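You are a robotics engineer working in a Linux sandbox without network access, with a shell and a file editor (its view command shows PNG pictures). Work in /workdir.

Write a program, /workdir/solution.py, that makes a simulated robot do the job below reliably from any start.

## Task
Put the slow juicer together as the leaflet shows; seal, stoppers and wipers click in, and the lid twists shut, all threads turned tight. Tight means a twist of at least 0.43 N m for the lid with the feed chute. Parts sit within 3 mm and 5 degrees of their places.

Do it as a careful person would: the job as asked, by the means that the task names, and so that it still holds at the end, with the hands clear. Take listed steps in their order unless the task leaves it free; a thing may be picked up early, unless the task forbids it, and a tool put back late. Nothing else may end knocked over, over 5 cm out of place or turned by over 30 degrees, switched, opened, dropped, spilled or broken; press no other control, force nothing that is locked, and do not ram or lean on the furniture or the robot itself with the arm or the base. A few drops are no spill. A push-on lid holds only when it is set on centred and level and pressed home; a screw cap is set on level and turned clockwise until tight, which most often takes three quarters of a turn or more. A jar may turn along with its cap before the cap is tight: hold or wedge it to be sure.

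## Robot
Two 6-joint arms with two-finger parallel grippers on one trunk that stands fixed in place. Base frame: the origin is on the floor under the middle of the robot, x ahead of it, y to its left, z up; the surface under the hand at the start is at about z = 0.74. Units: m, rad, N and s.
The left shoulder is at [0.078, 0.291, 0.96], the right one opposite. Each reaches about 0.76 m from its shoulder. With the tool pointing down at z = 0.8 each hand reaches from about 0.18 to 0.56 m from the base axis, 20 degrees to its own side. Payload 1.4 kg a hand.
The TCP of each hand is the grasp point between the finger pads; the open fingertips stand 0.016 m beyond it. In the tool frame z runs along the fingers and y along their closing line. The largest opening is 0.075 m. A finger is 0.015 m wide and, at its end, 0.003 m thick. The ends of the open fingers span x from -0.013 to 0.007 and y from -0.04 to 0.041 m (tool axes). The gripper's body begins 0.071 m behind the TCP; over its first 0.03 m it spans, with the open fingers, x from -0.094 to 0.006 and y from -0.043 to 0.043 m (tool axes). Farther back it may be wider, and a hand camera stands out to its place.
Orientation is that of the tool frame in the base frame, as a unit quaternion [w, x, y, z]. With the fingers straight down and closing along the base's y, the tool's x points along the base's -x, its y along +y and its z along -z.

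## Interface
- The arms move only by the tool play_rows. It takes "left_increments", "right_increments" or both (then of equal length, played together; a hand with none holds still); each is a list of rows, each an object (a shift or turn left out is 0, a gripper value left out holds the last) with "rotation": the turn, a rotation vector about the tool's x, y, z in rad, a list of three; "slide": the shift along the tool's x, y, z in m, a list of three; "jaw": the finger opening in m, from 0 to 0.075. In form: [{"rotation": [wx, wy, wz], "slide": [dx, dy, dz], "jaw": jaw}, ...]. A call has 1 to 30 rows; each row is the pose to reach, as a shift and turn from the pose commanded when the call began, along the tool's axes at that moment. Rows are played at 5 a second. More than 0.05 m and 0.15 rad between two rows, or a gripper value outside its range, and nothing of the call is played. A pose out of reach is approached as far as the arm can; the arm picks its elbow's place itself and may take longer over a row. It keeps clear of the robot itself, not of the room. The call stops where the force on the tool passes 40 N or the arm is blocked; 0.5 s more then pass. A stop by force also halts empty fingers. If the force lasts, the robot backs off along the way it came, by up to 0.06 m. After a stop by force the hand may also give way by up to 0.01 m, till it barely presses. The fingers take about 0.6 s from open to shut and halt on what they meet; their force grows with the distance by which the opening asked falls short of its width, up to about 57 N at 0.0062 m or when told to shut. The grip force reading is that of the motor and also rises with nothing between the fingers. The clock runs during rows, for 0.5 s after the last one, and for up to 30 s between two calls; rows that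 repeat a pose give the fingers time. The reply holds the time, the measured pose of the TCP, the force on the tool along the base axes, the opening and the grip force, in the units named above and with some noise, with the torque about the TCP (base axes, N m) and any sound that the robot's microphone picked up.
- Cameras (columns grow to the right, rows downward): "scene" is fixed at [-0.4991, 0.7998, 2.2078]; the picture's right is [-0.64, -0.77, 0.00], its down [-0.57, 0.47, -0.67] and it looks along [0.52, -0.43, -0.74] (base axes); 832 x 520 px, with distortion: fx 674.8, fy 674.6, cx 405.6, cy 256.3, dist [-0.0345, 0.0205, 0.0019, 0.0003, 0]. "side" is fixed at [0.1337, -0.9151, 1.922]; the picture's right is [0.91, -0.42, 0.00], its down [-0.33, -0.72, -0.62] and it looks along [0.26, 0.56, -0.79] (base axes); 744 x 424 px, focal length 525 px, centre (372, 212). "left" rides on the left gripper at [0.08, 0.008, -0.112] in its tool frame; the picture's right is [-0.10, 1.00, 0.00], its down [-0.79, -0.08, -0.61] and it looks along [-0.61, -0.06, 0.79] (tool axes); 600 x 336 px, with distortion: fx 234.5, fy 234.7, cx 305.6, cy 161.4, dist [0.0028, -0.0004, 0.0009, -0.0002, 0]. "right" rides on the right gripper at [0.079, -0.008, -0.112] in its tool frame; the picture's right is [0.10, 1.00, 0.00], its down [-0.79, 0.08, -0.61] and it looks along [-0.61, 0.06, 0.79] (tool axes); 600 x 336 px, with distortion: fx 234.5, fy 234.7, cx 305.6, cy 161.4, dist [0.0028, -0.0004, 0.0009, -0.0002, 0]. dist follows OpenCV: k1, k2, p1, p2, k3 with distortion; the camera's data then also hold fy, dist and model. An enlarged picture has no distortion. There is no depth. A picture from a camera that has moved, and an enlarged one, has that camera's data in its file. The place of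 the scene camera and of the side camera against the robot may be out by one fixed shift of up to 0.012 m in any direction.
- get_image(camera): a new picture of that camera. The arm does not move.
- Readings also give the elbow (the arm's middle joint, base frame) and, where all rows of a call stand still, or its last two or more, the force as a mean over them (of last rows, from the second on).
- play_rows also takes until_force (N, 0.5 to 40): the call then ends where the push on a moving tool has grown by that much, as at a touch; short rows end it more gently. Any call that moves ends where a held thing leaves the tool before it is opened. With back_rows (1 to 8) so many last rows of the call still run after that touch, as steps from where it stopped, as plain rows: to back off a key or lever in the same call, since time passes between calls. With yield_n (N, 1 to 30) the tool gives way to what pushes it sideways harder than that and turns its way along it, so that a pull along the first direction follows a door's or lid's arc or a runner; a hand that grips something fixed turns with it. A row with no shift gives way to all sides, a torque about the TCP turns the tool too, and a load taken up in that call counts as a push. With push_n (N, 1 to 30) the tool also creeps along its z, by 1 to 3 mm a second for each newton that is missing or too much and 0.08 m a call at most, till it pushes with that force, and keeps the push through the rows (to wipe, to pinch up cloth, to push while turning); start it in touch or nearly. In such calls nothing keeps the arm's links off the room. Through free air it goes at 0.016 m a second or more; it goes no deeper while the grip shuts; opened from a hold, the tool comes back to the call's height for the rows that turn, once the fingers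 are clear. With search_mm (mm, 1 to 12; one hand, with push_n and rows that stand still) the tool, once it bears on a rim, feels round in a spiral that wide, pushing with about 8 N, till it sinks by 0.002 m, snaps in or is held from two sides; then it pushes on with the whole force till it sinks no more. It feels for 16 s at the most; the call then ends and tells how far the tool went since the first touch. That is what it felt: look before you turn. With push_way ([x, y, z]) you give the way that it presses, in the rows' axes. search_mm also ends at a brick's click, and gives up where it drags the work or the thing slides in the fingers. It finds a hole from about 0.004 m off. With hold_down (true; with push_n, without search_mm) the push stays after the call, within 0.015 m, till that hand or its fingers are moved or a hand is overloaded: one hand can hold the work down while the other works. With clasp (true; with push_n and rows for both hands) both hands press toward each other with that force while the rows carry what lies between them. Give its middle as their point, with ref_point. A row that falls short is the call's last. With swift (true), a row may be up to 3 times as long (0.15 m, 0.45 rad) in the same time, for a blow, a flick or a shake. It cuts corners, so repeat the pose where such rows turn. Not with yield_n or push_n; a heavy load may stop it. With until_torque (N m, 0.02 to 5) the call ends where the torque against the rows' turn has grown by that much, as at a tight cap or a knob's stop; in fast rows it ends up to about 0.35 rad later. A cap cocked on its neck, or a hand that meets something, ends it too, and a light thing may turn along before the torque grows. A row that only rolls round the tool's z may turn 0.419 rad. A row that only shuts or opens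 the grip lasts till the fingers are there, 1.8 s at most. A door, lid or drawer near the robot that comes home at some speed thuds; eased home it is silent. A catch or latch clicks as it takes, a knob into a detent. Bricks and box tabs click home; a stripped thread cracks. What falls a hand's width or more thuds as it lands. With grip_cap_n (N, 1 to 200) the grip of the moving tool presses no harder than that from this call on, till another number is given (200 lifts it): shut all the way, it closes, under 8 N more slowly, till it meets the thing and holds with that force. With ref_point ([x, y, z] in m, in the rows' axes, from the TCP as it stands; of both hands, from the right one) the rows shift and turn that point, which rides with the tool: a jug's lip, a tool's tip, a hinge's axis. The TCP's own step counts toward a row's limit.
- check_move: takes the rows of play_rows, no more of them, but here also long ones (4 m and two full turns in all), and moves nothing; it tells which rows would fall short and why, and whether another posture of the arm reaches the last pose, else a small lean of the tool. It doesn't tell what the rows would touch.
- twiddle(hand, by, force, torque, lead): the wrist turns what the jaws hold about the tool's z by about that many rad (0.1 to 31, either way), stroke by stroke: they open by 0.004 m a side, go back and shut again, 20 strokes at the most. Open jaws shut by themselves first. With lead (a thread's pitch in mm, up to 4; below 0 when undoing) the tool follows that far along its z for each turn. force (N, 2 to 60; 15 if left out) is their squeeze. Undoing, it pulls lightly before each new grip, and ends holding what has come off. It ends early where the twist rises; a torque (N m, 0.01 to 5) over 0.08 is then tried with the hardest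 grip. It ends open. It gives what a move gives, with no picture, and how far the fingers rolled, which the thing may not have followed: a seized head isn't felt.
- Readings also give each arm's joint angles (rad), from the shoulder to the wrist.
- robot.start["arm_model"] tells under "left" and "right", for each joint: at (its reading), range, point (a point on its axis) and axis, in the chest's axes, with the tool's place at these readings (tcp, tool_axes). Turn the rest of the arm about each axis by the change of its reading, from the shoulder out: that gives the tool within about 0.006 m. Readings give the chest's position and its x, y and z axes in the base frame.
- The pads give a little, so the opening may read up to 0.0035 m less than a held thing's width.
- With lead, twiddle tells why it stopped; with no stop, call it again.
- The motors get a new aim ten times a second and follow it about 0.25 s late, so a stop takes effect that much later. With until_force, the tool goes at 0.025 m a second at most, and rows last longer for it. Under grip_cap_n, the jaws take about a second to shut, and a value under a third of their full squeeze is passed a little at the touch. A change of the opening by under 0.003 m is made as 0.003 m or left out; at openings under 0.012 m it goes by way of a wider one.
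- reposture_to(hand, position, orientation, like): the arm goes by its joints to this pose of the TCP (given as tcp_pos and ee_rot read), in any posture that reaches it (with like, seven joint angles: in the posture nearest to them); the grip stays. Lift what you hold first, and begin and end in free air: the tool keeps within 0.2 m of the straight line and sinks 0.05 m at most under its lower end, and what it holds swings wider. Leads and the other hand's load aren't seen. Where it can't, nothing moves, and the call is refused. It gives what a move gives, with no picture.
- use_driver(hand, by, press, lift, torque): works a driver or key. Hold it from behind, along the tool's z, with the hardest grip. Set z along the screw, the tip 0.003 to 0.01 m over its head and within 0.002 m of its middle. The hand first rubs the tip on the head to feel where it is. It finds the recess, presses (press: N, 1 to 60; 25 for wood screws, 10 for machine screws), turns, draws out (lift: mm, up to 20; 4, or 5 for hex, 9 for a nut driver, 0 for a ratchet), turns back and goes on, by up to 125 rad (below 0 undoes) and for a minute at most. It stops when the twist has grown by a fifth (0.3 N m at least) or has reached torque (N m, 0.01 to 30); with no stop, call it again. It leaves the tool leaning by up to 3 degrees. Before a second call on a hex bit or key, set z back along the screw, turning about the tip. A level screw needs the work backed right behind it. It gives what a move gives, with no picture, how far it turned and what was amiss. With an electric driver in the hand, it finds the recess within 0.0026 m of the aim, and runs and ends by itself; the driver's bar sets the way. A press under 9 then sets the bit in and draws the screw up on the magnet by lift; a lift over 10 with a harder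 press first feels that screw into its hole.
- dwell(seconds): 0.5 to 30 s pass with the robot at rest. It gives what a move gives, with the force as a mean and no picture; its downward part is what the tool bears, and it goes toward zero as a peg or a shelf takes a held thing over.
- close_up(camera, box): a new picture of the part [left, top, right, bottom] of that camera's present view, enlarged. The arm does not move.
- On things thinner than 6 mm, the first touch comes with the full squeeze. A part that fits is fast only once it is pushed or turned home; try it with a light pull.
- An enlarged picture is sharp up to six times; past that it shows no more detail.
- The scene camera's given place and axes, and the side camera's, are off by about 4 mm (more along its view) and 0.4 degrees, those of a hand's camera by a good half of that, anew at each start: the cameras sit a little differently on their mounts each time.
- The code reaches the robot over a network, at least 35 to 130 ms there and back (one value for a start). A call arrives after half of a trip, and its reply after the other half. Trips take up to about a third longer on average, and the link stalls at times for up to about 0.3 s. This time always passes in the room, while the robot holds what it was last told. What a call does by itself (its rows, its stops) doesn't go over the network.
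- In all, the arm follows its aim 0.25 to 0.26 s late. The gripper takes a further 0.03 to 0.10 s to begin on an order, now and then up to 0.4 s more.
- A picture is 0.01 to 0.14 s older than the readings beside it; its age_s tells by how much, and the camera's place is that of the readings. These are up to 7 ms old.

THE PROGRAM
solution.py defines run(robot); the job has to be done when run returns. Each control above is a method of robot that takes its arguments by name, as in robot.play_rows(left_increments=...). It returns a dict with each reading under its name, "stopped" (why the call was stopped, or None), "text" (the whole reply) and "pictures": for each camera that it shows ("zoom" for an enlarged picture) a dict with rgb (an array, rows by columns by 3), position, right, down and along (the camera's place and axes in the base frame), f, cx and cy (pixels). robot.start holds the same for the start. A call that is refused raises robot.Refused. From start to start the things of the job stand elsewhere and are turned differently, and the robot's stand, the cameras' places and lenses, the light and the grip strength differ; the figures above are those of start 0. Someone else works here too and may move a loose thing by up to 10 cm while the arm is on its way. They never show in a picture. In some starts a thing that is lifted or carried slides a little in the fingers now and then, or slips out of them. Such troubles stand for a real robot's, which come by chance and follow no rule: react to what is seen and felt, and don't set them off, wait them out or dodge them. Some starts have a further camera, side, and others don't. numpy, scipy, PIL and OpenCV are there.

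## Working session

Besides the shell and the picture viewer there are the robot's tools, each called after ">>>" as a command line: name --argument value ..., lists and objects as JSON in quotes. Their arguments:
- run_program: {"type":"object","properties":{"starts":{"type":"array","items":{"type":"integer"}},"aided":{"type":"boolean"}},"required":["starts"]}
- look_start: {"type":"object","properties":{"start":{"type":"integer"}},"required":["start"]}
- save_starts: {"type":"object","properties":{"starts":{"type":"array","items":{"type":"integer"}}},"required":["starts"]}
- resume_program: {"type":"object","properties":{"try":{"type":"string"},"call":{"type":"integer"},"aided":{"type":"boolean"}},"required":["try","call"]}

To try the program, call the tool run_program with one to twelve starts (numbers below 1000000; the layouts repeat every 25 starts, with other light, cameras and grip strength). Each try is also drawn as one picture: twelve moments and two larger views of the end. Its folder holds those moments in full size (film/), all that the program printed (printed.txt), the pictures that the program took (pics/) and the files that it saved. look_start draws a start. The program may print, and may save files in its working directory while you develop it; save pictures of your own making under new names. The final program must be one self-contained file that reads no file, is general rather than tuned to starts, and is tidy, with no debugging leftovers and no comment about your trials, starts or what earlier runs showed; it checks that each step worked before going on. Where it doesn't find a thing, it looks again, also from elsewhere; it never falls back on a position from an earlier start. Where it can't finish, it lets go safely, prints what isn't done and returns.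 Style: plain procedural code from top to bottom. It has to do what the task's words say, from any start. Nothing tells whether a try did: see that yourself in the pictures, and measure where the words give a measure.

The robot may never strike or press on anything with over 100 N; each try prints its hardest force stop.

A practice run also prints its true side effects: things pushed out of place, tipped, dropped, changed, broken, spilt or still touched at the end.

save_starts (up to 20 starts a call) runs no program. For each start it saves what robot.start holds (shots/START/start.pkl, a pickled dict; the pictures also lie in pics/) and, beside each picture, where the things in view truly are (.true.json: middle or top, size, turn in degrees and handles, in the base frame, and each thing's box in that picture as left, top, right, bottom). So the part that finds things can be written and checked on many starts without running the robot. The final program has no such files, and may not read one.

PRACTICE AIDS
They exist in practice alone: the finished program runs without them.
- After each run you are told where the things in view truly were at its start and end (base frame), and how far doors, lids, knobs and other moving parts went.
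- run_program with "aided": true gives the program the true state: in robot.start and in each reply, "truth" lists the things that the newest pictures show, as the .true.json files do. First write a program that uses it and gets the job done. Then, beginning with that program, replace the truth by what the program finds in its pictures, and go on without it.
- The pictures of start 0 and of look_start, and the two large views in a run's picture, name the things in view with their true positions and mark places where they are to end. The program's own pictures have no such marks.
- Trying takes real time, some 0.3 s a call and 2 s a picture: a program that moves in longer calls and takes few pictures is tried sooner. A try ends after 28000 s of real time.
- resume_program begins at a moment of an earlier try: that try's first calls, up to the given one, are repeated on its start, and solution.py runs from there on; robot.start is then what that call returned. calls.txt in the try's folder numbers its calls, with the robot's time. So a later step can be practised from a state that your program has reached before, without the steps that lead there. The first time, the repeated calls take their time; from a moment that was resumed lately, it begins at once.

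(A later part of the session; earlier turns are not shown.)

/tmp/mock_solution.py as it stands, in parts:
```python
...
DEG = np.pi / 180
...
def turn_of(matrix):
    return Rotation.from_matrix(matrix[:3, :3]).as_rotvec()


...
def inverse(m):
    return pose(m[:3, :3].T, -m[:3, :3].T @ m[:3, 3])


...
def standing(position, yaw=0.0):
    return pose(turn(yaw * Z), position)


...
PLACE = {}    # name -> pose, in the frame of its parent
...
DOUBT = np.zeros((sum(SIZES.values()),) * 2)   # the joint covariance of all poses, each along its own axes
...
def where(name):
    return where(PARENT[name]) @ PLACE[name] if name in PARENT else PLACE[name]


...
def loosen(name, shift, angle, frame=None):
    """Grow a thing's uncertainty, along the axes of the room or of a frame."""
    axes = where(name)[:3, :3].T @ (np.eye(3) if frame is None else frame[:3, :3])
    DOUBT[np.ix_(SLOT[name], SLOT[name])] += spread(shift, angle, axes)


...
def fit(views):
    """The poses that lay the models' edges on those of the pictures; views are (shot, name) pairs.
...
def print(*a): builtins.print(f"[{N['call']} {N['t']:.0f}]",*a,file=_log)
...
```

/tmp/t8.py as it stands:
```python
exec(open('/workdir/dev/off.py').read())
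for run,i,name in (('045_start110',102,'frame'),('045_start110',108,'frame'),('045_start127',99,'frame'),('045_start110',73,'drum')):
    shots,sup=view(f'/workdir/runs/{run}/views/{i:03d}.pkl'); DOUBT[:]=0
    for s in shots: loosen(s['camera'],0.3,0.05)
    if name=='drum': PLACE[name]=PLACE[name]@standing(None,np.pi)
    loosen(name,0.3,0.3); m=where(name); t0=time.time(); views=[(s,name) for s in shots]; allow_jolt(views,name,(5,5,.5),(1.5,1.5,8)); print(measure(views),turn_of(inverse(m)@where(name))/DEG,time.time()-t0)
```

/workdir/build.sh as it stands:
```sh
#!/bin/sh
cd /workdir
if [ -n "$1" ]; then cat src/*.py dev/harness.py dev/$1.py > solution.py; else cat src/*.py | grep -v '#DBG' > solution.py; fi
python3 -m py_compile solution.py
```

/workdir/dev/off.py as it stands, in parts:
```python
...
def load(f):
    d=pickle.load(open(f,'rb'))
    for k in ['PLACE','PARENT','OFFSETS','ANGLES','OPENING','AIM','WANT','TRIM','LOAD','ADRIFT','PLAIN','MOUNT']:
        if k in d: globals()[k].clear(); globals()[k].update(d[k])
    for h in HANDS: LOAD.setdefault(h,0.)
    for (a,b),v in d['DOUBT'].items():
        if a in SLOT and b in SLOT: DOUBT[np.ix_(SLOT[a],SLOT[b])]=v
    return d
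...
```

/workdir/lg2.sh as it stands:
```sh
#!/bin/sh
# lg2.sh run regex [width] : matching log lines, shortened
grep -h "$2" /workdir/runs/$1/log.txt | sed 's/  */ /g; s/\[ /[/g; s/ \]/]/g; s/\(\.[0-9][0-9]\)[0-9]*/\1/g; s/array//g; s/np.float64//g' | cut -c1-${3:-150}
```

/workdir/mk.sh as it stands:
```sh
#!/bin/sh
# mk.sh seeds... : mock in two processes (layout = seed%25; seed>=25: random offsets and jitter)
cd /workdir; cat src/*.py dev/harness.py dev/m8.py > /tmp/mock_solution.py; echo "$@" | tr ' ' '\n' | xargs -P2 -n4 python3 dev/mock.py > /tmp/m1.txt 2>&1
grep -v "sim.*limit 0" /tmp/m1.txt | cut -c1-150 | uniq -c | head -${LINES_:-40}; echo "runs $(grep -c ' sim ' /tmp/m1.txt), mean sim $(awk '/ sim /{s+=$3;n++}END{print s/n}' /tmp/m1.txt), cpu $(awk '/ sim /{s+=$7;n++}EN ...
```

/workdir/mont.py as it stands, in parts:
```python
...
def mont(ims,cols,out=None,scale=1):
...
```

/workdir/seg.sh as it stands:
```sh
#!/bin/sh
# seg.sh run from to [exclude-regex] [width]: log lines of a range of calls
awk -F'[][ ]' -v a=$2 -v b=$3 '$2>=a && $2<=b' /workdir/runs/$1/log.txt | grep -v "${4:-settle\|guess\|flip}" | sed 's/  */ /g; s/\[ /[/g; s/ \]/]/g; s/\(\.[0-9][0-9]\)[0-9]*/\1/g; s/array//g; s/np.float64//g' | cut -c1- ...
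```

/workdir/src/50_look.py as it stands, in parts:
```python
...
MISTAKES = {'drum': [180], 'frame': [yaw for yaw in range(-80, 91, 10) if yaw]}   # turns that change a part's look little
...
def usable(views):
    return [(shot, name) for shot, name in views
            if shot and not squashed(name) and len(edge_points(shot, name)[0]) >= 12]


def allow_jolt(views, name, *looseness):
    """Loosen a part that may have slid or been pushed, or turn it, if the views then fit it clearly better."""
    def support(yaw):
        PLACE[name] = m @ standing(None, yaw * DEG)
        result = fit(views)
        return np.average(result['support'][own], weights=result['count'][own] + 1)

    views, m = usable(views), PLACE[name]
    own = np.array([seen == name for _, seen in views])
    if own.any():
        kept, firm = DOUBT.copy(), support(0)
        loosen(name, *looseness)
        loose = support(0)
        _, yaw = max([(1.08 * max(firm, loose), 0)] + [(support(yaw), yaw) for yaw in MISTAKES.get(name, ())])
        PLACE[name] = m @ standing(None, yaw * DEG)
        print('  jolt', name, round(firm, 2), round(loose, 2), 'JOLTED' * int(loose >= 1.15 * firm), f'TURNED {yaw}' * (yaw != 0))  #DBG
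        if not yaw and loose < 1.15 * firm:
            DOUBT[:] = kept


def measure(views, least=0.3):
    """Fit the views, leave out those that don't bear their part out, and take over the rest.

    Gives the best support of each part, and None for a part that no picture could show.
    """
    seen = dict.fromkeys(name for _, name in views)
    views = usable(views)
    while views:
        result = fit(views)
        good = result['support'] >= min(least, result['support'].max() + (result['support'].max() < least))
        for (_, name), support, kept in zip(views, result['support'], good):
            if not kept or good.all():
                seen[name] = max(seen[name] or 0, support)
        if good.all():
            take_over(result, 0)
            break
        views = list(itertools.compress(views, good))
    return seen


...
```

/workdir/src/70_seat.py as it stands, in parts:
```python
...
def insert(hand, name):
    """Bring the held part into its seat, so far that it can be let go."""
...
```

```bash
cd /workdir && cat > /tmp/e49.py <<'EOF'
from dev.ed import *
cut('50', 'def allow_jolt', 'def measure(', '''def allow_jolt(views, name, *looseness):
    """Loosen a part that may have slid or been pushed, or turn it, if the views then fit it clearly better."""
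    def attempt(yaw):
        """The support of a fit that begins at this turn, and the turn at which it ends."""
        PLACE[name] = m @ standing(None, yaw * DEG)
        result = fit(views)
        return (np.average(result['support'][own], weights=result['count'][own] + 1),
                yaw * DEG + turn_of(inverse(where(name)) @ result['where'][name])[2])

    views, m = usable(views), PLACE[name]
    own = np.array([seen == name for _, seen in views])
    if own.any():
        kept, (firm, _) = DOUBT.copy(), attempt(0)
        loosen(name, *looseness)
        loose, _ = attempt(0)
        _, yaw = max([(1.08 * max(firm, loose), 0), *map(attempt, MISTAKES.get(name, ()))])
        PLACE[name] = m @ standing(None, yaw)
        print('  jolt', name, round(firm, 2), round(loose, 2), 'JOLTED' * int(loose >= 1.15 * firm), f'TURNED {yaw / DEG}' * int(yaw != 0))  #DBG
        if not yaw and loose < 1.15 * firm:
            DOUBT[:] = kept


''')
EOF
python3 /tmp/e49.py && ./build.sh m7 && python3 /tmp/t8.py && timeout 400 ./mk.sh 13 38 40 44
```

```text
  jolt frame 0.6 0.62  TURNED 18.366459922572613
{'frame': np.float64(0.7281918934707775)} [-0.   -0.02 18.36] 1.058297872543335
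  jolt frame 0.5 0.49  TURNED 22.10790940413343
{'frame': np.float64(0.6293100462916387)} [ 0.02  0.   22.11] 2.4331753253936768
  jolt frame 0.61 0.61  
{'frame': np.float64(0.6065318356330809)} [-0.   -0.01 -0.01] 2.496431827545166
  jolt drum 0.66 0.62  TURNED 180.0238448229893
{'drum': np.float64(0.7413793649501658)} [   0.11   -0.01 -179.96] 0.6864414215087891
runs 4, mean sim 928.75, cpu 31.75
```

>>> run_program --starts '[115,116,119,138]'

```text
start 115: the program ran to its end; ended at 1534 s after 1628 calls; force stops 0; side effects: none; picture: runs/046_start115/film.png
truly, at the start (base frame, m): juicer motor base middle [0.431, 0.008, 0.827], turned -95.0 degrees; juice beaker middle [0.439, -0.264, 0.795], turned -168.0 degrees; foam sieve middle [0.333, -0.389, 0.762], turned -87.0 degrees; pulp cup middle [0.437, -0.369, 0.8], turned -87.0 degrees; cleaning brush middle [0.262, -0.305, 0.765], turned 3.0 degrees; juicing drum middle [0.596, 0.41, 0.786], turned -105.0 degrees; wiper frame middle [0.38, 0.455, 0.77], turned -90.0 degrees; steel strainer middle [0.412, 0.322, 0.777], turned -12.0 degrees; auger middle [0.462, -0.473, 0.773], turned -87.0 degrees; feed funnel middle [0.765, -0.408, 0.758], turned -49.0 degrees; food pusher middle [0.38, -0.499, 0.797], turned 124.0 degrees; shaft seal middle [0.258, 0.463, 0.76], turned -143.0 degrees; juice stopper middle [0.369, 0.222, 0.761], turned 163.0 degrees; pulp stopper middle [0.292, 0.399, 0.761], turned -6.0 degrees; silicone wiper middle [0.257, 0.31, 0.775], turned -90.0 degrees; silicone wiper middle [0.257, 0.255, 0.775], turned -90.0 degrees
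truly, at the end (base frame, m): juicer motor base middle [0.327, 0.011, 0.827], turned -87.0 degrees; juice beaker middle [0.317, 0.138, 0.797], turned -134.0 degrees; foam sieve middle [0.317, 0.136, 0.839], turned 39.0 degrees; pulp cup middle [0.329, -0.117, 0.802], turned -20.0 degrees; cleaning brush middle [0.275, -0.072, 0.812], turned 93.0 degrees; juicing drum middle [0.329, 0.012, 0.918], turned -89.0 degrees; wiper frame middle [0.323, 0.013, 0.917], turned -89.0 degrees; steel strainer middle [0.322, 0.013, 0.924], turned -79.0 degrees; auger middle [0.323, 0.011, 0.93], turned -19.0 degrees; feed funnel middle [0.323, 0.012, 1.027], turned 24.0 degrees; food pusher middle [0.323, 0.013, 1.011], turned -154.0 degrees; shaft seal middle [0.323, 0.012, 0.893], turned -168.0 degrees; juice stopper middle [0.321, 0.108, 0.927], turned 153.0 degrees; pulp stopper middle [0.326, -0.084, 0.927], turned 173.0 degrees; silicone wiper middle [0.323, -0.04, 0.927], turned 91.0 degrees; silicone wiper middle [0.322, 0.066, 0.927], turned -90.0 degrees
[821] setback: the frame is not where it was
DONE 1534.3

start 116: the program ran to its end; ended at 2072 s after 2081 calls; force stops 0; side effects: none; picture: runs/046_start116/film.png
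truly, at the start (base frame, m): juicer motor base middle [0.542, -0.055, 0.827], turned 160.0 degrees; juice beaker middle [0.551, -0.291, 0.795], turned -90.0 degrees; foam sieve middle [0.421, -0.414, 0.762], turned -90.0 degrees; pulp cup middle [0.525, -0.399, 0.8], turned -90.0 degrees; cleaning brush middle [0.354, -0.327, 0.765], turned 0.0 degrees; juicing drum middle [0.673, 0.346, 0.786], turned 78.0 degrees; wiper frame middle [0.482, 0.428, 0.77], turned -88.0 degrees; steel strainer middle [0.468, 0.289, 0.777], turned -97.0 degrees; auger middle [0.546, -0.504, 0.773], turned -90.0 degrees; feed funnel middle [0.69, -0.483, 0.766], turned -66.0 degrees; food pusher middle [0.406, -0.533, 0.797], turned 138.0 degrees; shaft seal middle [0.342, 0.454, 0.76], turned 60.0 degrees; juice stopper middle [0.347, 0.186, 0.761], turned -151.0 degrees; pulp stopper middle [0.418, 0.172, 0.754], turned -38.0 degrees; silicone wiper middle [0.364, 0.28, 0.775], turned -88.0 degrees; silicone wiper middle [0.365, 0.225, 0.775], turned -88.0 degrees
truly, at the end (base frame, m): juicer motor base middle [0.396, -0.051, 0.827], turned -92.0 degrees; juice beaker middle [0.397, 0.076, 0.797], turned -63.0 degrees; foam sieve middle [0.396, 0.074, 0.839], turned 2.0 degrees; pulp cup middle [0.388, -0.179, 0.802], turned -29.0 degrees; cleaning brush middle [0.34, -0.129, 0.813], turned 100.0 degrees; juicing drum middle [0.399, -0.051, 0.918], turned -93.0 degrees; wiper frame middle [0.392, -0.049, 0.917], turned -95.0 degrees; steel strainer middle [0.392, -0.049, 0.924], turned -150.0 degrees; auger middle [0.393, -0.051, 0.93], turned 4.0 degrees; feed funnel middle [0.393, -0.05, 1.027], turned -8.0 degrees; food pusher middle [0.393, -0.05, 1.011], turned -150.0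 degrees; shaft seal middle [0.393, -0.05, 0.893], turned -24.0 degrees; juice stopper middle [0.398, 0.046, 0.927], turned 106.0 degrees; pulp stopper middle [0.388, -0.146, 0.927], turned -6.0 degrees; silicone wiper middle [0.397, 0.004, 0.927], turned -95.0 degrees; silicone wiper middle [0.388, -0.102, 0.927], turned -95.0 degrees
[170] setback: the hands were stopped with the base
[355] setback: the hands were stopped with the base
[1082] setback: the left hand cannot reach that far
[1633] setback: a hand was stopped
DONE 2072.3

start 119: the program ran to its end; ended at 1336 s after 1474 calls; force stops 0; side effects: none; picture: runs/046_start119/film.png
truly, at the start (base frame, m): juicer motor base middle [0.592, 0.048, 0.827], turned -40.0 degrees; juice beaker middle [0.447, -0.185, 0.795], turned 162.0 degrees; foam sieve middle [0.42, -0.32, 0.762], turned -90.0 degrees; pulp cup middle [0.525, -0.305, 0.8], turned -90.0 degrees; cleaning brush middle [0.353, -0.233, 0.765], turned 0.0 degrees; juicing drum middle [0.64, 0.466, 0.786], turned -81.0 degrees; wiper frame middle [0.468, 0.527, 0.77], turned -81.0 degrees; steel strainer middle [0.492, 0.369, 0.777], turned -81.0 degrees; auger middle [0.459, -0.47, 0.77], turned 61.0 degrees; feed funnel middle [0.734, -0.39, 0.764], turned 165.0 degrees; food pusher middle [0.342, -0.422, 0.797], turned -19.0 degrees; shaft seal middle [0.35, 0.54, 0.76], turned -81.0 degrees; juice stopper middle [0.358, 0.48, 0.761], turned -81.0 degrees; pulp stopper middle [0.367, 0.426, 0.761], turned -81.0 degrees; silicone wiper middle [0.368, 0.366, 0.775], turned -81.0 degrees; silicone wiper middle [0.376, 0.311, 0.775], turned -81.0 degrees
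truly, at the end (base frame, m): juicer motor base middle [0.399, 0.069, 0.827], turned -92.0 degrees; juice beaker middle [0.398, 0.196, 0.797], turned -165.0 degrees; foam sieve middle [0.398, 0.195, 0.839], turned -20.0 degrees; pulp cup middle [0.391, -0.059, 0.802], turned -21.0 degrees; cleaning brush middle [0.341, -0.012, 0.812], turned 86.0 degrees; juicing drum middle [0.401, 0.069, 0.918], turned -93.0 degrees; wiper frame middle [0.396, 0.07, 0.917], turned -94.0 degrees; steel strainer middle [0.396, 0.07, 0.924], turned -135.0 degrees; auger middle [0.396, 0.07, 0.93], turned 171.0 degrees; feed funnel middle [0.395, 0.071, 1.027], turned -142.0 degrees; food pusher middle [0.396, 0.071, 1.011], turned 2.0 degrees; shaft seal middle [0.396, 0.071, 0.893], turned -164.0 degrees; juice stopper middle [0.401, 0.166, 0.927], turned -138.0 degrees; pulp stopper middle [0.39, -0.025, 0.927], turned -146.0 degrees; silicone wiper middle [0.4, 0.123, 0.927], turned -93.0 degrees; silicone wiper middle [0.392, 0.017, 0.927], turned -94.0 degrees
DONE 1335.6

start 138: the program ran to its end; ended at 1149 s after 1242 calls; force stops 0; side effects: none; picture: runs/046_start138/film.png
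truly, at the start (base frame, m): juicer motor base middle [0.434, -0.029, 0.827], turned 6.0 degrees; juice beaker middle [0.354, -0.236, 0.795], turned 90.0 degrees; foam sieve middle [0.315, -0.394, 0.762], turned -92.0 degrees; pulp cup middle [0.421, -0.383, 0.8], turned -92.0 degrees; cleaning brush middle [0.253, -0.304, 0.765], turned -2.0 degrees; juicing drum middle [0.559, 0.32, 0.786], turned -93.0 degrees; wiper frame middle [0.403, 0.414, 0.77], turned -93.0 degrees; steel strainer middle [0.391, 0.206, 0.777], turned 179.0 degrees; auger middle [0.436, -0.489, 0.773], turned -92.0 degrees; feed funnel middle [0.582, -0.467, 0.766], turned -60.0 degrees; food pusher middle [0.3, -0.514, 0.797], turned 75.0 degrees; shaft seal middle [0.238, 0.481, 0.757], turned -160.0 degrees; juice stopper middle [0.287, 0.39, 0.761], turned -93.0 degrees; pulp stopper middle [0.295, 0.322, 0.761], turned -114.0 degrees; silicone wiper middle [0.272, 0.276, 0.775], turned -93.0 degrees; silicone wiper middle [0.269, 0.221, 0.775], turned -93.0 degrees
truly, at the end (base frame, m): juicer motor base middle [0.318, 0.008, 0.83], turned -68.0 degrees; juice beaker middle [0.267, 0.125, 0.802], turned 166.0 degrees; foam sieve middle [0.267, 0.122, 0.844], turned 55.0 degrees; pulp cup middle [0.361, -0.111, 0.803], turned -37.0 degrees; cleaning brush middle [0.294, -0.089, 0.814], turned 83.0 degrees; juicing drum middle [0.32, 0.007, 0.921], turned -69.0 degrees; wiper frame middle [0.403, 0.414, 0.77], turned -93.0 degrees; steel strainer middle [0.391, 0.206, 0.777], turned 179.0 degrees; auger middle [0.436, -0.489, 0.773], turned -92.0 degrees; feed funnel middle [0.582, -0.467, 0.766], turned -60.0 degrees; food pusher middle [0.3, -0.514, 0.797], turned 75.0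 degrees; shaft seal middle [0.314, 0.006, 0.896], turned 9.0 degrees; juice stopper middle [0.336, 0.351, 0.761], turned -161.0 degrees; pulp stopper middle [0.295, 0.322, 0.761], turned -114.0 degrees; silicone wiper middle [0.272, 0.276, 0.775], turned -93.0 degrees; silicone wiper middle [0.269, 0.221, 0.775], turned -93.0 degrees
[631] setback: the juice stopper is not where it was
[736] setback: the hands cannot get at the juice stopper
[841] setback: the hands cannot get at the juice stopper
[940] setback: the hands cannot get at the juice stopper
[1044] setback: the hands cannot get at the juice stopper
[1148] setback: the hands cannot get at the juice stopper
[1240] setback: the hands cannot get at the juice stopper
GAVE UP ('juice stopper', 'pulp stopper')
```

```bash
cd /workdir; ./seg.sh 046_start138 590 745 "settle\|guess\|flip" 170 | head -40; ./seg.sh 046_start116 130 400 "settle\|guess\|flip\|jolt\| ov\|located\|above\|at " 190 | head -50
```

```text
[595 564] ov64 le,ri seal:0.70[0.2 -0.4 0.2] drum:0.83[0. -0. -0.]
[597 568] push 4 {'left': (([0.19, 0.38, -1.03]), [-0.2, -0.6, 3.8])}
[598 570] push 8 {'left': (([-0.08, -0.1 , -0.07]), [-0.8, 1.2, 6.7])}
[599 571] push 12 {'left': (([0.4 , -0.49, 0.81]), [-1.3, 2.2, 9.8])}
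[600 573] push 16 {'left': (([0.21, -0.59, 1.57]), [-0.2, -1.2, 15.4])}
[601 575] !! play_rows None [('heard', 'snap')]
[601 575] push 20 {'left': (([0.87, -0.4 , 2.99]), [0.3, -1.4, 17.3])}
[602 578] push 3 {'left': (([-0.59, -0.08, -0.07]), [2.0, -2.3, 4.8])}
[605 579] jolt seal 0.62 0.63 
[605 579] ov65 le,ri seal:0.73[0. -0.1 -1.2] drum:0.78[0. 0. 0.]
[605 579] SET seal [0.11 -0.07 -0.19] 0.3 0.73 True
[610 590] CHECKPOINT seal call 610
[610 590] direct juice stopper 1.51
[610 590] PART juice stopper left seat True tilts [14. 14.] [0.28 0.1 0.92] [-0. -0.02 1.]
[628 596] table wiper :0.71
[631 600] jolt juice stopper 0.07 0.08 
[631 600] ov66 le juice stopper:0.07[0. 0. 0.]
[631 600] Setback: the juice stopper is not where it was.
[725 668] survey juice :-0.11 ['juice stopper']
[725 668] located juice stopper 0.95 0.58 [337.08 351.85 760.69] tilt 178 yaw 178
[725 668] located left mat 0.94 0.53 [445. 327.81 749.9] tilt 0 yaw -3
[725 668] located right mat 0.88 0.56 [423.69 -381.54 750.16] tilt 1 yaw -2
[736 688] located juice stopper 0.94 0.54 [337.07 351.95 760.63] tilt 179 yaw 172
[736 688] direct juice stopper inf
[736 688] via juice stopper inf None
[736 688] direct juice stopper inf
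[736 688] via juice stopper inf None
[736 688] Setback: the hands cannot get at the juice stopper.
[151 155] table 
[169 180] base width {'left': 0.00, 'right': 0.00}
[170 183] !! play_rows stopped in row 8 (left hand): the held thing left the tool; the commanded pose is now the measured one [('stopped in row 8 (left hand)', 'the held thing left the tool;
[173 190] Setback: the hands were stopped with the base.
[262 269] survey []
[263 275] grips [50. 10.]
[263 275] stroke 14 20 [0.42 -0.05] -135.0
[286 286] table 
[305 314] base width {'left': 0.00, 'right': 0.00}
[307 320] bear [-1.64 0.91] {'left': 12.5, 'right': 12.5}
[308 323] carry [31.22 30.27] [([-2.45, 2.22, 2.78]), ([-3.61, 0.77, 3.73])] {'left': 0.00, 'right': 0.00}
[309 327] carry [34.23 35.36] [([-4.31, 3.46, -0.23]), ([-3.68, 2.4 , -1.36])] {'left': 0.00, 'right': 0.00}
[310 329] carry [37.5 38.04] [([0.23, -1.18, -3.5]), ([-0.34, -1.14, -4.04])] {'left': 0.00, 'right': 0.00}
[318 338] grips [35. 10.]
[318 338] stroke 7 7 [0.39 -0.05] -90.0
[342 356] table 
[354 374] base width {'left': 0.00, 'right': 0.00}
[355 377] !! play_rows stopped in row 10 (right hand): the held thing left the tool; the commanded pose is now the measured one [('stopped in row 10 (right hand)', 'the held thing left the t
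[358 384] Setback: the hands were stopped with the base.
```

```bash
cd /workdir && ./lg2.sh 046_start138 "guess juice\|flip juice\|located juice" 150 | sed -n 1,40p; cat dev/crop.py | head -20; ls runs/046_start138/pics | sed -n '720,740p'
```

```text
[96 65] guess juice stopper 0 0.98 0.51 [0.29 0.39 0.76] [0.87 0.79 0.81]
[96 65] guess juice stopper 0 0.98 0.52 [0.29 0.39 0.76] [0.8 0.87 0.81]
[96 65] flip juice stopper 0.98 []
[96 65] located juice stopper 0.98 0.52 [288.11 390.95 761.66] tilt 1 yaw 6
[725 668] guess juice stopper 0 0.79 0.52 [0.34 0.35 0.76] [0.66 0.66 0.82 0.85 0.61 0.28]
[725 668] guess juice stopper 0 0.79 0.5 [0.34 0.35 0.76] [0.68 0.66 0.87 0.82 0.28 0.63]
[725 668] guess juice stopper 1 0.63 0.56 [0.34 0.35 0.76] [0.66 0.63 0.4 0.4 0.32 0.55 0.43]
[725 668] guess juice stopper 1 0.62 0.54 [0.34 0.35 0.76] [0.27 0.5 0.54 0.65 0.4 0.59 0.34]
[725 668] guess juice stopper 1 0.67 0.56 [0.34 0.35 0.76] [0.47 0.49 0.71 0.28 0.59 0.5 0.56]
[725 668] guess juice stopper 1 0.67 0.61 [0.34 0.35 0.76] [0.46 0.34 0.64 0.58 0.68 0.45 0.42]
[725 668] guess juice stopper 1 0.67 0.55 [0.34 0.35 0.76] [0.4 0.47 0.27 0.52 0.7 0.68 0.7]
[725 668] guess juice stopper 2 0.64 0.53 [0.34 0.36 0.76] [0.49 0.51 0.43 0.37 0.76 0.33 0.54]
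[725 668] guess juice stopper 2 0.65 0.54 [0.34 0.36 0.76] [0.5 0.78 0.52 0.35 0.53 0.45 0.33]
[725 668] guess juice stopper 2 0.57 0.53 [0.34 0.35 0.76] [0.35 0.44 0.48 0.39 0.43 0.3 0.52]
[725 668] guess juice stopper 2 0.52 0.54 [0.33 0.35 0.76] [0.67 0.3 0.19 0.41 0.32 0.48 0.42]
[725 668] guess juice stopper 3 0.94 0.56 [0.34 0.35 0.76] [0.74 0.82 0.75 0.72 0.84 0.78 0.76]
[725 668] guess juice stopper 3 0.95 0.58 [0.34 0.35 0.76] [0.78 0.75 0.72 0.73 0.77 0.84 0.81]
[725 668] flip juice stopper 0.94 []
[725 668] located juice stopper 0.95 0.58 [337.08 351.85 760.69] tilt 178 yaw 178
[736 688] guess juice stopper 0 0.45 0.43 [0.33 0.35 0.76] [0.59 0.31 0.18 0.37 0.21 0.24 0.17 0.54]
[736 688] guess juice stopper 0 0.41 0.4 [0.33 0.35 0.76] [0.38 0.67 0.11 0.24 0.24 0.26 0.26 0.16]
[736 688] guess juice stopper 1 0.53 0.52 [0.34 0.35 0.76] [0.28 0.3 0.62 0.31 0.36 0.46 0.49 0.2]
[736 688] guess juice stopper 1 0.58 0.5 [0.34 0.35 0.76] [0.67 0.54 0.49 0.33 0.23 0.21 0.32 0.61]
[736 688] guess juice stopper 1 0.59 0.51 [0.34 0.35 0.76] [0.5 0.16 0.33 0.72 0.42 0.27 0.36 0.76]
[736 688] guess juice stopper 1 0.62 0.56 [0.34 0.35 0.76] [0.41 0.29 0.56 0.49 0.45 0.6 0.7 0.19]
[736 688] guess juice stopper 1 0.61 0.55 [0.34 0.35 0.76] [0.44 0.59 0.38 0.27 0.52 0.46 0.55 0.34]
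[736 688] guess juice stopper 2 0.57 0.54 [0.34 0.35 0.76] [0.42 0.58 0.49 0.43 0.3 0.3 0.37 0.38]
[736 688] guess juice stopper 2 0.58 0.55 [0.34 0.35 0.76] [0.64 0.4 0.47 0.39 0.35 0.27 0.52 0.28]
[736 688] guess juice stopper 2 0.52 0.51 [0.34 0.35 0.76] [0.54 0.24 0.37 0.27 0.47 0.21 0.44 0.4]
[736 688] guess juice stopper 3 0.93 0.54 [0.34 0.35 0.76] [0.73 0.81 0.75 0.74 0.74 0.84 0.78 0.8]
[736 688] guess juice stopper 3 0.94 0.54 [0.34 0.35 0.76] [0.81 0.74 0.74 0.79 0.73 0.84 0.8 0.74]
[736 688] flip juice stopper 0.93 []
[736 688] located juice stopper 0.94 0.54 [337.07 351.95 760.63] tilt 179 yaw 172
[830 760] guess juice stopper 0 0.73 0.47 [0.34 0.35 0.76] [0.8 0.7 0.9 0.26 0.66 0.82 0.22]
[830 760] guess juice stopper 0 0.73 0.46 [0.34 0.35 0.76] [0.7 0.9 0.26 0.66 0.22 0.82 0.8]
[830 760] guess juice stopper 1 0.63 0.53 [0.34 0.35 0.76] [0.41 0.38 0.54 0.65 0.53 0.25 0.52]
[830 760] guess juice stopper 1 0.63 0.54 [0.34 0.35 0.76] [0.52 0.65 0.36 0.52 0.25 0.41 0.54]
[830 760] guess juice stopper 1 0.62 0.49 [0.34 0.35 0.76] [0.53 0.5 0.6 0.51 0.73 0.29 0.29]
[830 760] guess juice stopper 2 0.53 0.47 [0.33 0.35 0.76] [0.58 0.41 0.44 0.41 0.22 0.42 0.29]
[830 760] guess juice stopper 2 0.52 0.46 [0.33 0.35 0.76] [0.27 0.44 0.4 0.21 0.42 0.56 0.4]
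"""python3 dev/crop.py run x y half calls... : crops round a table point from the pictures taken from each call on"""
import sys,glob,json,cv2,numpy as np
sys.path.insert(0,'/workdir'); from mont import mont
run,x,y,half=sys.argv[1],*map(float,sys.argv[2:5]); P=np.array([x,y,0.76]); fs=sorted(glob.glob(f'/workdir/runs/{run}/pics/*.json'),key=lambda f:int(f.split('/')[-1].split('_')[0])); ims=[]
for c in sys.argv[5:]:
    best=None
    for f in fs:
        n=int(f.split('/')[-1].split('_')[0])
        if not int(c)<=n<int(c)+40: continue
        j=json.load(open(f)); d=P-j['position']; z=d@j['along']
        if z<0.9: continue
        u,v=j['cx']+j['f']*(d@j['right'])/z,j['cy']+j['f']*(d@j['down'])/z; im=cv2.imread(f[:-4]+'png'); h,w=im.shape[:2]; m=min(u,v,w-u,h-v)/j['f']*z
        if m>0 and (not best or m>best[0]): best=m,im,u,v,half*j['f']/z,n
    if best:
        _,im,u,v,r,n=best; k=160/r; o=cv2.warpAffine(im,np.array([[k,0,160-k*u],[0,k,160-k*v]]),(320,320)); cv2.putText(o,str(n),(5,18),0,0.6,(0,255,255),2); ims.append(o)
mont(ims,4,'/workdir/v/a.png')
426_zoom.png
427_zoom.json
427_zoom.png
428_zoom.json
428_zoom.png
429_zoom.json
429_zoom.png
430_zoom.json
430_zoom.png
431_zoom.json
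431_zoom.png
432_zoom.json
432_zoom.png
433_zoom.json
433_zoom.png
434_zoom.json
434_zoom.png
435_zoom.json
435_zoom.png
436_zoom.json
436_zoom.png
```

```bash
cd /workdir && cat > dev/crop2.py <<'EOF'
"""python3 dev/crop2.py run x y half from to count: best crops round a table point from pictures numbered from..to"""
import sys,glob,json,cv2,numpy as np
sys.path.insert(0,'/workdir'); from mont import mont
run,x,y,half=sys.argv[1],*map(float,sys.argv[2:5]); a,b,cnt=map(int,sys.argv[5:8]); P=np.array([x,y,0.76]); out=[]
for f in glob.glob(f'/workdir/runs/{run}/pics/*.json'):
    n=int(f.split('/')[-1].split('_')[0])
    if not a<=n<=b: continue
    j=json.load(open(f)); d=P-j['position']; z=d@j['along']
    if z<0.05: continue
    u,v=j['cx']+j['f']*(d@j['right'])/z,j['cy']+j['f']*(d@j['down'])/z; im=cv2.imread(f[:-4]+'png'); h,w=im.shape[:2]; m=min(u,v,w-u,h-v)/j['f']*z
    if m>0.015: out.append((j['f']/z,n,im,u,v))
ims=[]
for s,n,im,u,v in sorted(out,key=lambda o:-o[0])[:cnt]:
    k=130/(half*s); o=cv2.warpAffine(im,np.array([[k,0,130-k*u],[0,k,130-k*v]]),(260,260)); cv2.putText(o,str(n),(5,18),0,0.6,(0,255,255),2); ims.append(o)
mont(ims,4,'/workdir/v/a.png')
EOF
python3 dev/crop2.py 046_start138 0.336 0.351 0.04 300 440 8
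```

```text
(no output)
```

View /workdir/v/a.png

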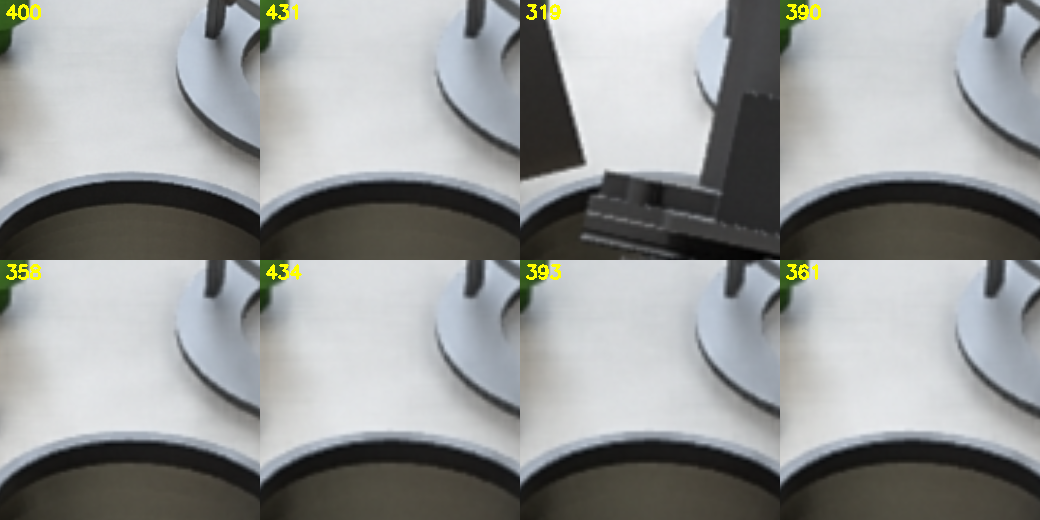

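```bash
cd /workdir && python3 dev/crop2.py 046_start138 0.336 0.351 0.04 470 640 8
```

```text
(no output)
```

View /workdir/v/a.png

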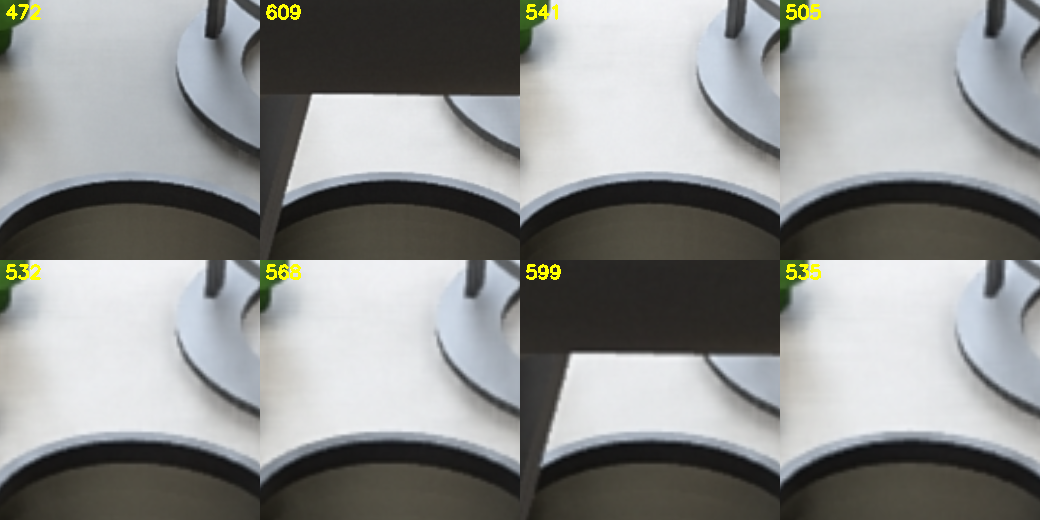

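```bash
cd /workdir && python3 dev/crop2.py 046_start138 0.336 0.351 0.04 610 740 8; ./seg.sh 046_start138 600 660 | cut -c1-220 | head -90
```

```text
[600 573] push 16 {'left': (([0.21, -0.59, 1.57]), [-0.2, -1.2, 15.4])}
[601 575] !! play_rows None [('heard', 'snap')]
[601 575] push 20 {'left': (([0.87, -0.4 , 2.99]), [0.3, -1.4, 17.3])}
[602 578] push 3 {'left': (([-0.59, -0.08, -0.07]), [2.0, -2.3, 4.8])}
[605 579] jolt seal 0.62 0.63 
[605 579] ov65 le,ri seal:0.73[0. -0.1 -1.2] drum:0.78[0. 0. 0.]
[605 579] SET seal [0.11 -0.07 -0.19] 0.3 0.73 True
[610 590] CHECKPOINT seal call 610
[610 590] direct juice stopper 1.51
[610 590] PART juice stopper left seat True tilts [14. 14.] [0.28 0.1 0.92] [-0. -0.02 1.]
[628 596] table wiper :0.71
[631 600] jolt juice stopper 0.07 0.08 
[631 600] ov66 le juice stopper:0.07[0. 0. 0.]
[631 600] Setback: the juice stopper is not where it was.
```

View /workdir/v/a.png

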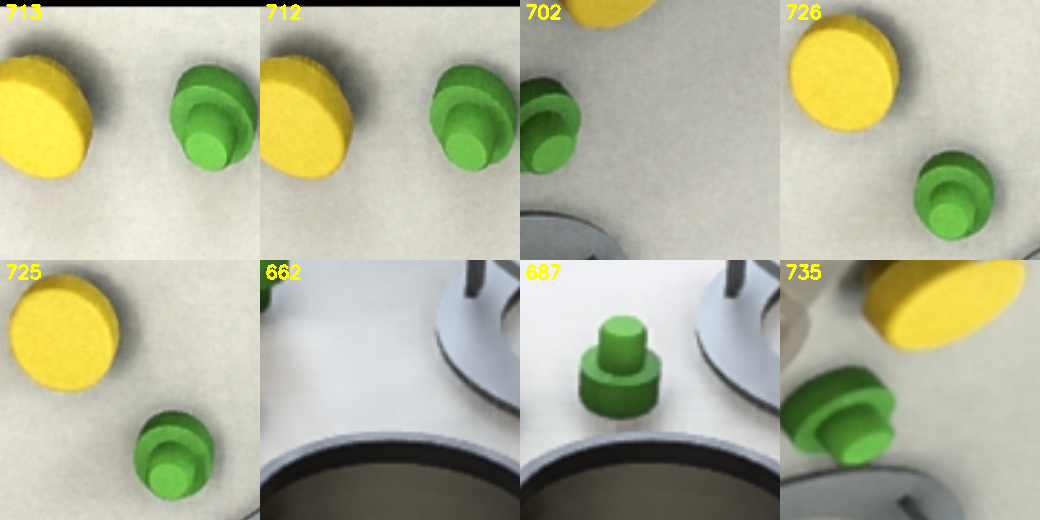

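```bash
cd /workdir && cat src/20_parts.py 2>/dev/null || cat src/20_parts*; python3 dev/crop2.py 046_start138 0.287 0.390 0.04 0 640 8
```

```text
# ---------------------------------------------------------------- the juicer's parts

def tube(outer, inner, low, high, marks=(1, 1, 1, 1), at=(0, 0)):
    return lathe(*zip((outer, outer, inner, inner), (low, high, high, low), marks), at=at)


def plug(stem, head, step, height, bore=0):
    return lathe((bore, 0, 0), (stem - 1, 0, 0), (stem, 1, 0), (stem, step, -1), (head, step, 0),
                 (head, height - 1.3, 0), (head - 1.3, height, 0), (bore, height, 1))


def can(height, mark):
    return lathe((0, 0, 0), (37.9, 0, mark), (37.9, height, 1), (35.4, height, 1), (35.4, 3, -1), (0, 3, 0))


def coil(start, end, degrees, wire):
    """A wire wound from one radius and height to another."""
    count = round(degrees / 20) + 1
    rings = [[flat(angle) * (radius + wire * np.cos(a)) + Z * (height + wire * np.sin(a)) for a in np.arange(6) * np.pi / 3]
             for angle, (radius, height) in zip(np.linspace(0, degrees * DEG, count), np.linspace(start, end, count))]
    return [convex(a + b) for a, b in zip(rings, rings[1:])]


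def mat(stands):
    """A mat with low stands on it; only these count as hiding other things."""
    board = convex((sx * x, sy * y, z) for x, y in ((200, 146), (191, 155)) for sx in (-1, 1) for sy in (-1, 1)
                   for z in (0, 7.7))
    blocks = [block((x - 11, x + 11), (y - 7, y + 7), (7, 20), -1) for x, y in stands]
    part = model([board] + blocks, 8)
    return dict(part, stands=dict(part, solids=blocks))


MATS = ('left mat', 'right mat')
STANDS = {'left mat': [(-167, -116), (-167, -61)], 'right mat': [(-171, 118), (-171, 56)]}
RIM = (-1, 1, 1, -1)
WIPER = [block((-2.2, 2.2), (-5.8, 5.8), (0, 54))]
PARTS = {name: mat(STANDS[name]) for name in MATS} | {
    'base': model([
        block((-174.6, 174.6), (-69.7, 69.7), (-0.8, 9)),
        lathe((0, 8, 0), (66.4, 8, -1), (66.4, 10, 1), (62, 139.9, -1), (62, 140, 1), (62, 150, 1),
              (57.6, 150, 1), (57.6, 140, -1), (5.6, 140, -1), (5.6, 172, 0), (4.5, 174, 0), (0, 174, 0)),
        tube(44, 40.6, 8, 12.5, RIM, (128, 0)), tube(44, 40.6, 8, 12.5, RIM, (-128, 0)),
        tube(10.3, 7, 8, 39.7, RIM, (76, -52)),
        block((6.8, 12.7), (66.3, 75.7), (140, 166)), block((-6.8, -12.7), (66.3, 75.7), (140, 166)),
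        block((-12.7, 12.7), (66.3, 75.7), (101, 140)),
        convex((12 * np.cos(a), y, 65.3 + 12 * np.sin(a)) for a in np.arange(12) * np.pi / 6 for y in (-67.2, -64)),
    ], 4),
    'brush': model([lathe((0, 0, 0), (4.9, 0, 0), (5.9, 1, 0), (5.9, 88, -1), (0, 88, 0)),
                    block((-4, 3), (-5.6, 5.6), (88, 124.5)), block((3, 14), (-5, 5), (92, 123), -1)], 2.5),
    'cup': model([can(105, 0)], 3),
    'beaker': model([can(95, 1)], 3, clear=2),
    'sieve': model([lathe((0, 0, 0), (26.5, 0, 0), (33, 19.9, -1), (41, 19.9, 1), (41, 28.8, 1), (30.9, 28.8, 1),
                          (30.9, 19.9, 1), (24.8, 2.8, 1), (0, 2.8, 0))], 3),
    'drum': model([
        lathe((16.9, 0, 1), (57, 0, -1), (57, 10.3, -1), (64, 10.3, 0), (64, 76, 1), (60, 76, 1), (60, 15, 1),
              (16.9, 15, 1)),
        block((-6, 6), (64, 76), (12.3, 49.7)),
        block((64, 119.6), (-12.8, 12.8), (15, 31)), block((-64, -119.6), (-10.4, 10.4), (15, 31)),
        tube(13.2, 10.3, 31, 45.8, RIM, (96, 0)), tube(11, 8, 31, 45.8, RIM, (-96, 0)),
    ], 3.5, clear=1),
    'seal': model([plug(16.4, 21, 14.8, 25, 7)], 2),
    'juice stopper': model([plug(7.5, 12.45, 12, 25.7)], 1.5),
    'pulp stopper': model([plug(9.7, 14.8, 12, 25.7)], 1.5),
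    'frame': model([tube(59, 38.9, 0, 5), tube(50.4, 48.3, 40, 45, (0, 0, 0, 0))] + [
        solid for s in (-1, 1) for solid in (
            block((48.6 * s, 58 * s), (-9.5, 9.5), (5, 42.3), 1),
            block((50.6 * s, 55.9 * s), (-6.3, 6.3), (42.3, 42.4)),
            block((-4.9, 4.9), (48.6 * s, 51.9 * s), (5, 40)))], 3),
    'wiper 1': model(WIPER, 1.5),
    'wiper 2': model(WIPER, 1.5),
    'strainer': model([lathe((37, 0, 0), (47, 50, -1), (47.4, 50, 1), (47.4, 58, 1), (43.4, 58, 1), (43.4, 50, 1),
                             (35.1, 5, 1), (22.1, 5, 0), (22.1, 0, 0))], 3),
    'auger': model([lathe((0, 0, 0), (29.6, 0, 0), (28.8, 26.3, 1), (22.1, 31.9, -1), (7.8, 34.2, 1), (7.8, 47.8, 0),
                          (6, 50, 1), (0, 50, 0)), *coil((28.2, 4.5), (33.5, 30), 670, 2.85)], 2),
    'lid': model([lathe((68, 0, 0), (68, 15.5, 1), (22.4, 15.5, -1), (22.4, 75, 1), (19.3, 75, 1), (19.3, 12, -1),
                        (64.5, 12, -1), (64.5, 0, -1))], 3.5, clear=1),
    'funnel': model([lathe((27.1, 0, 0), (27.1, 14, -1), (46.5, 36, 1), (42.9, 36, 1), (24.5, 15, 1), (18.9, 15, 1),
                           (18.9, 12, 0), (23.3, 12, -1), (23.3, 0, 0))], 3),
    'pusher': model([lathe((0, 0, 0), (16.5, 0, 0), (18, 1.5, 0), (18, 61.8, -1), (23.5, 61.8, 0), (23.5, 65.7, 1),
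                           (9, 65.7, -1), (9, 82.3, -1), (10.9, 82.3, 0), (13.9, 85.3, 0), (13.9, 95, 0),
                           (10.9, 98, 0), (0, 98, 0))], 2.5),
}
```

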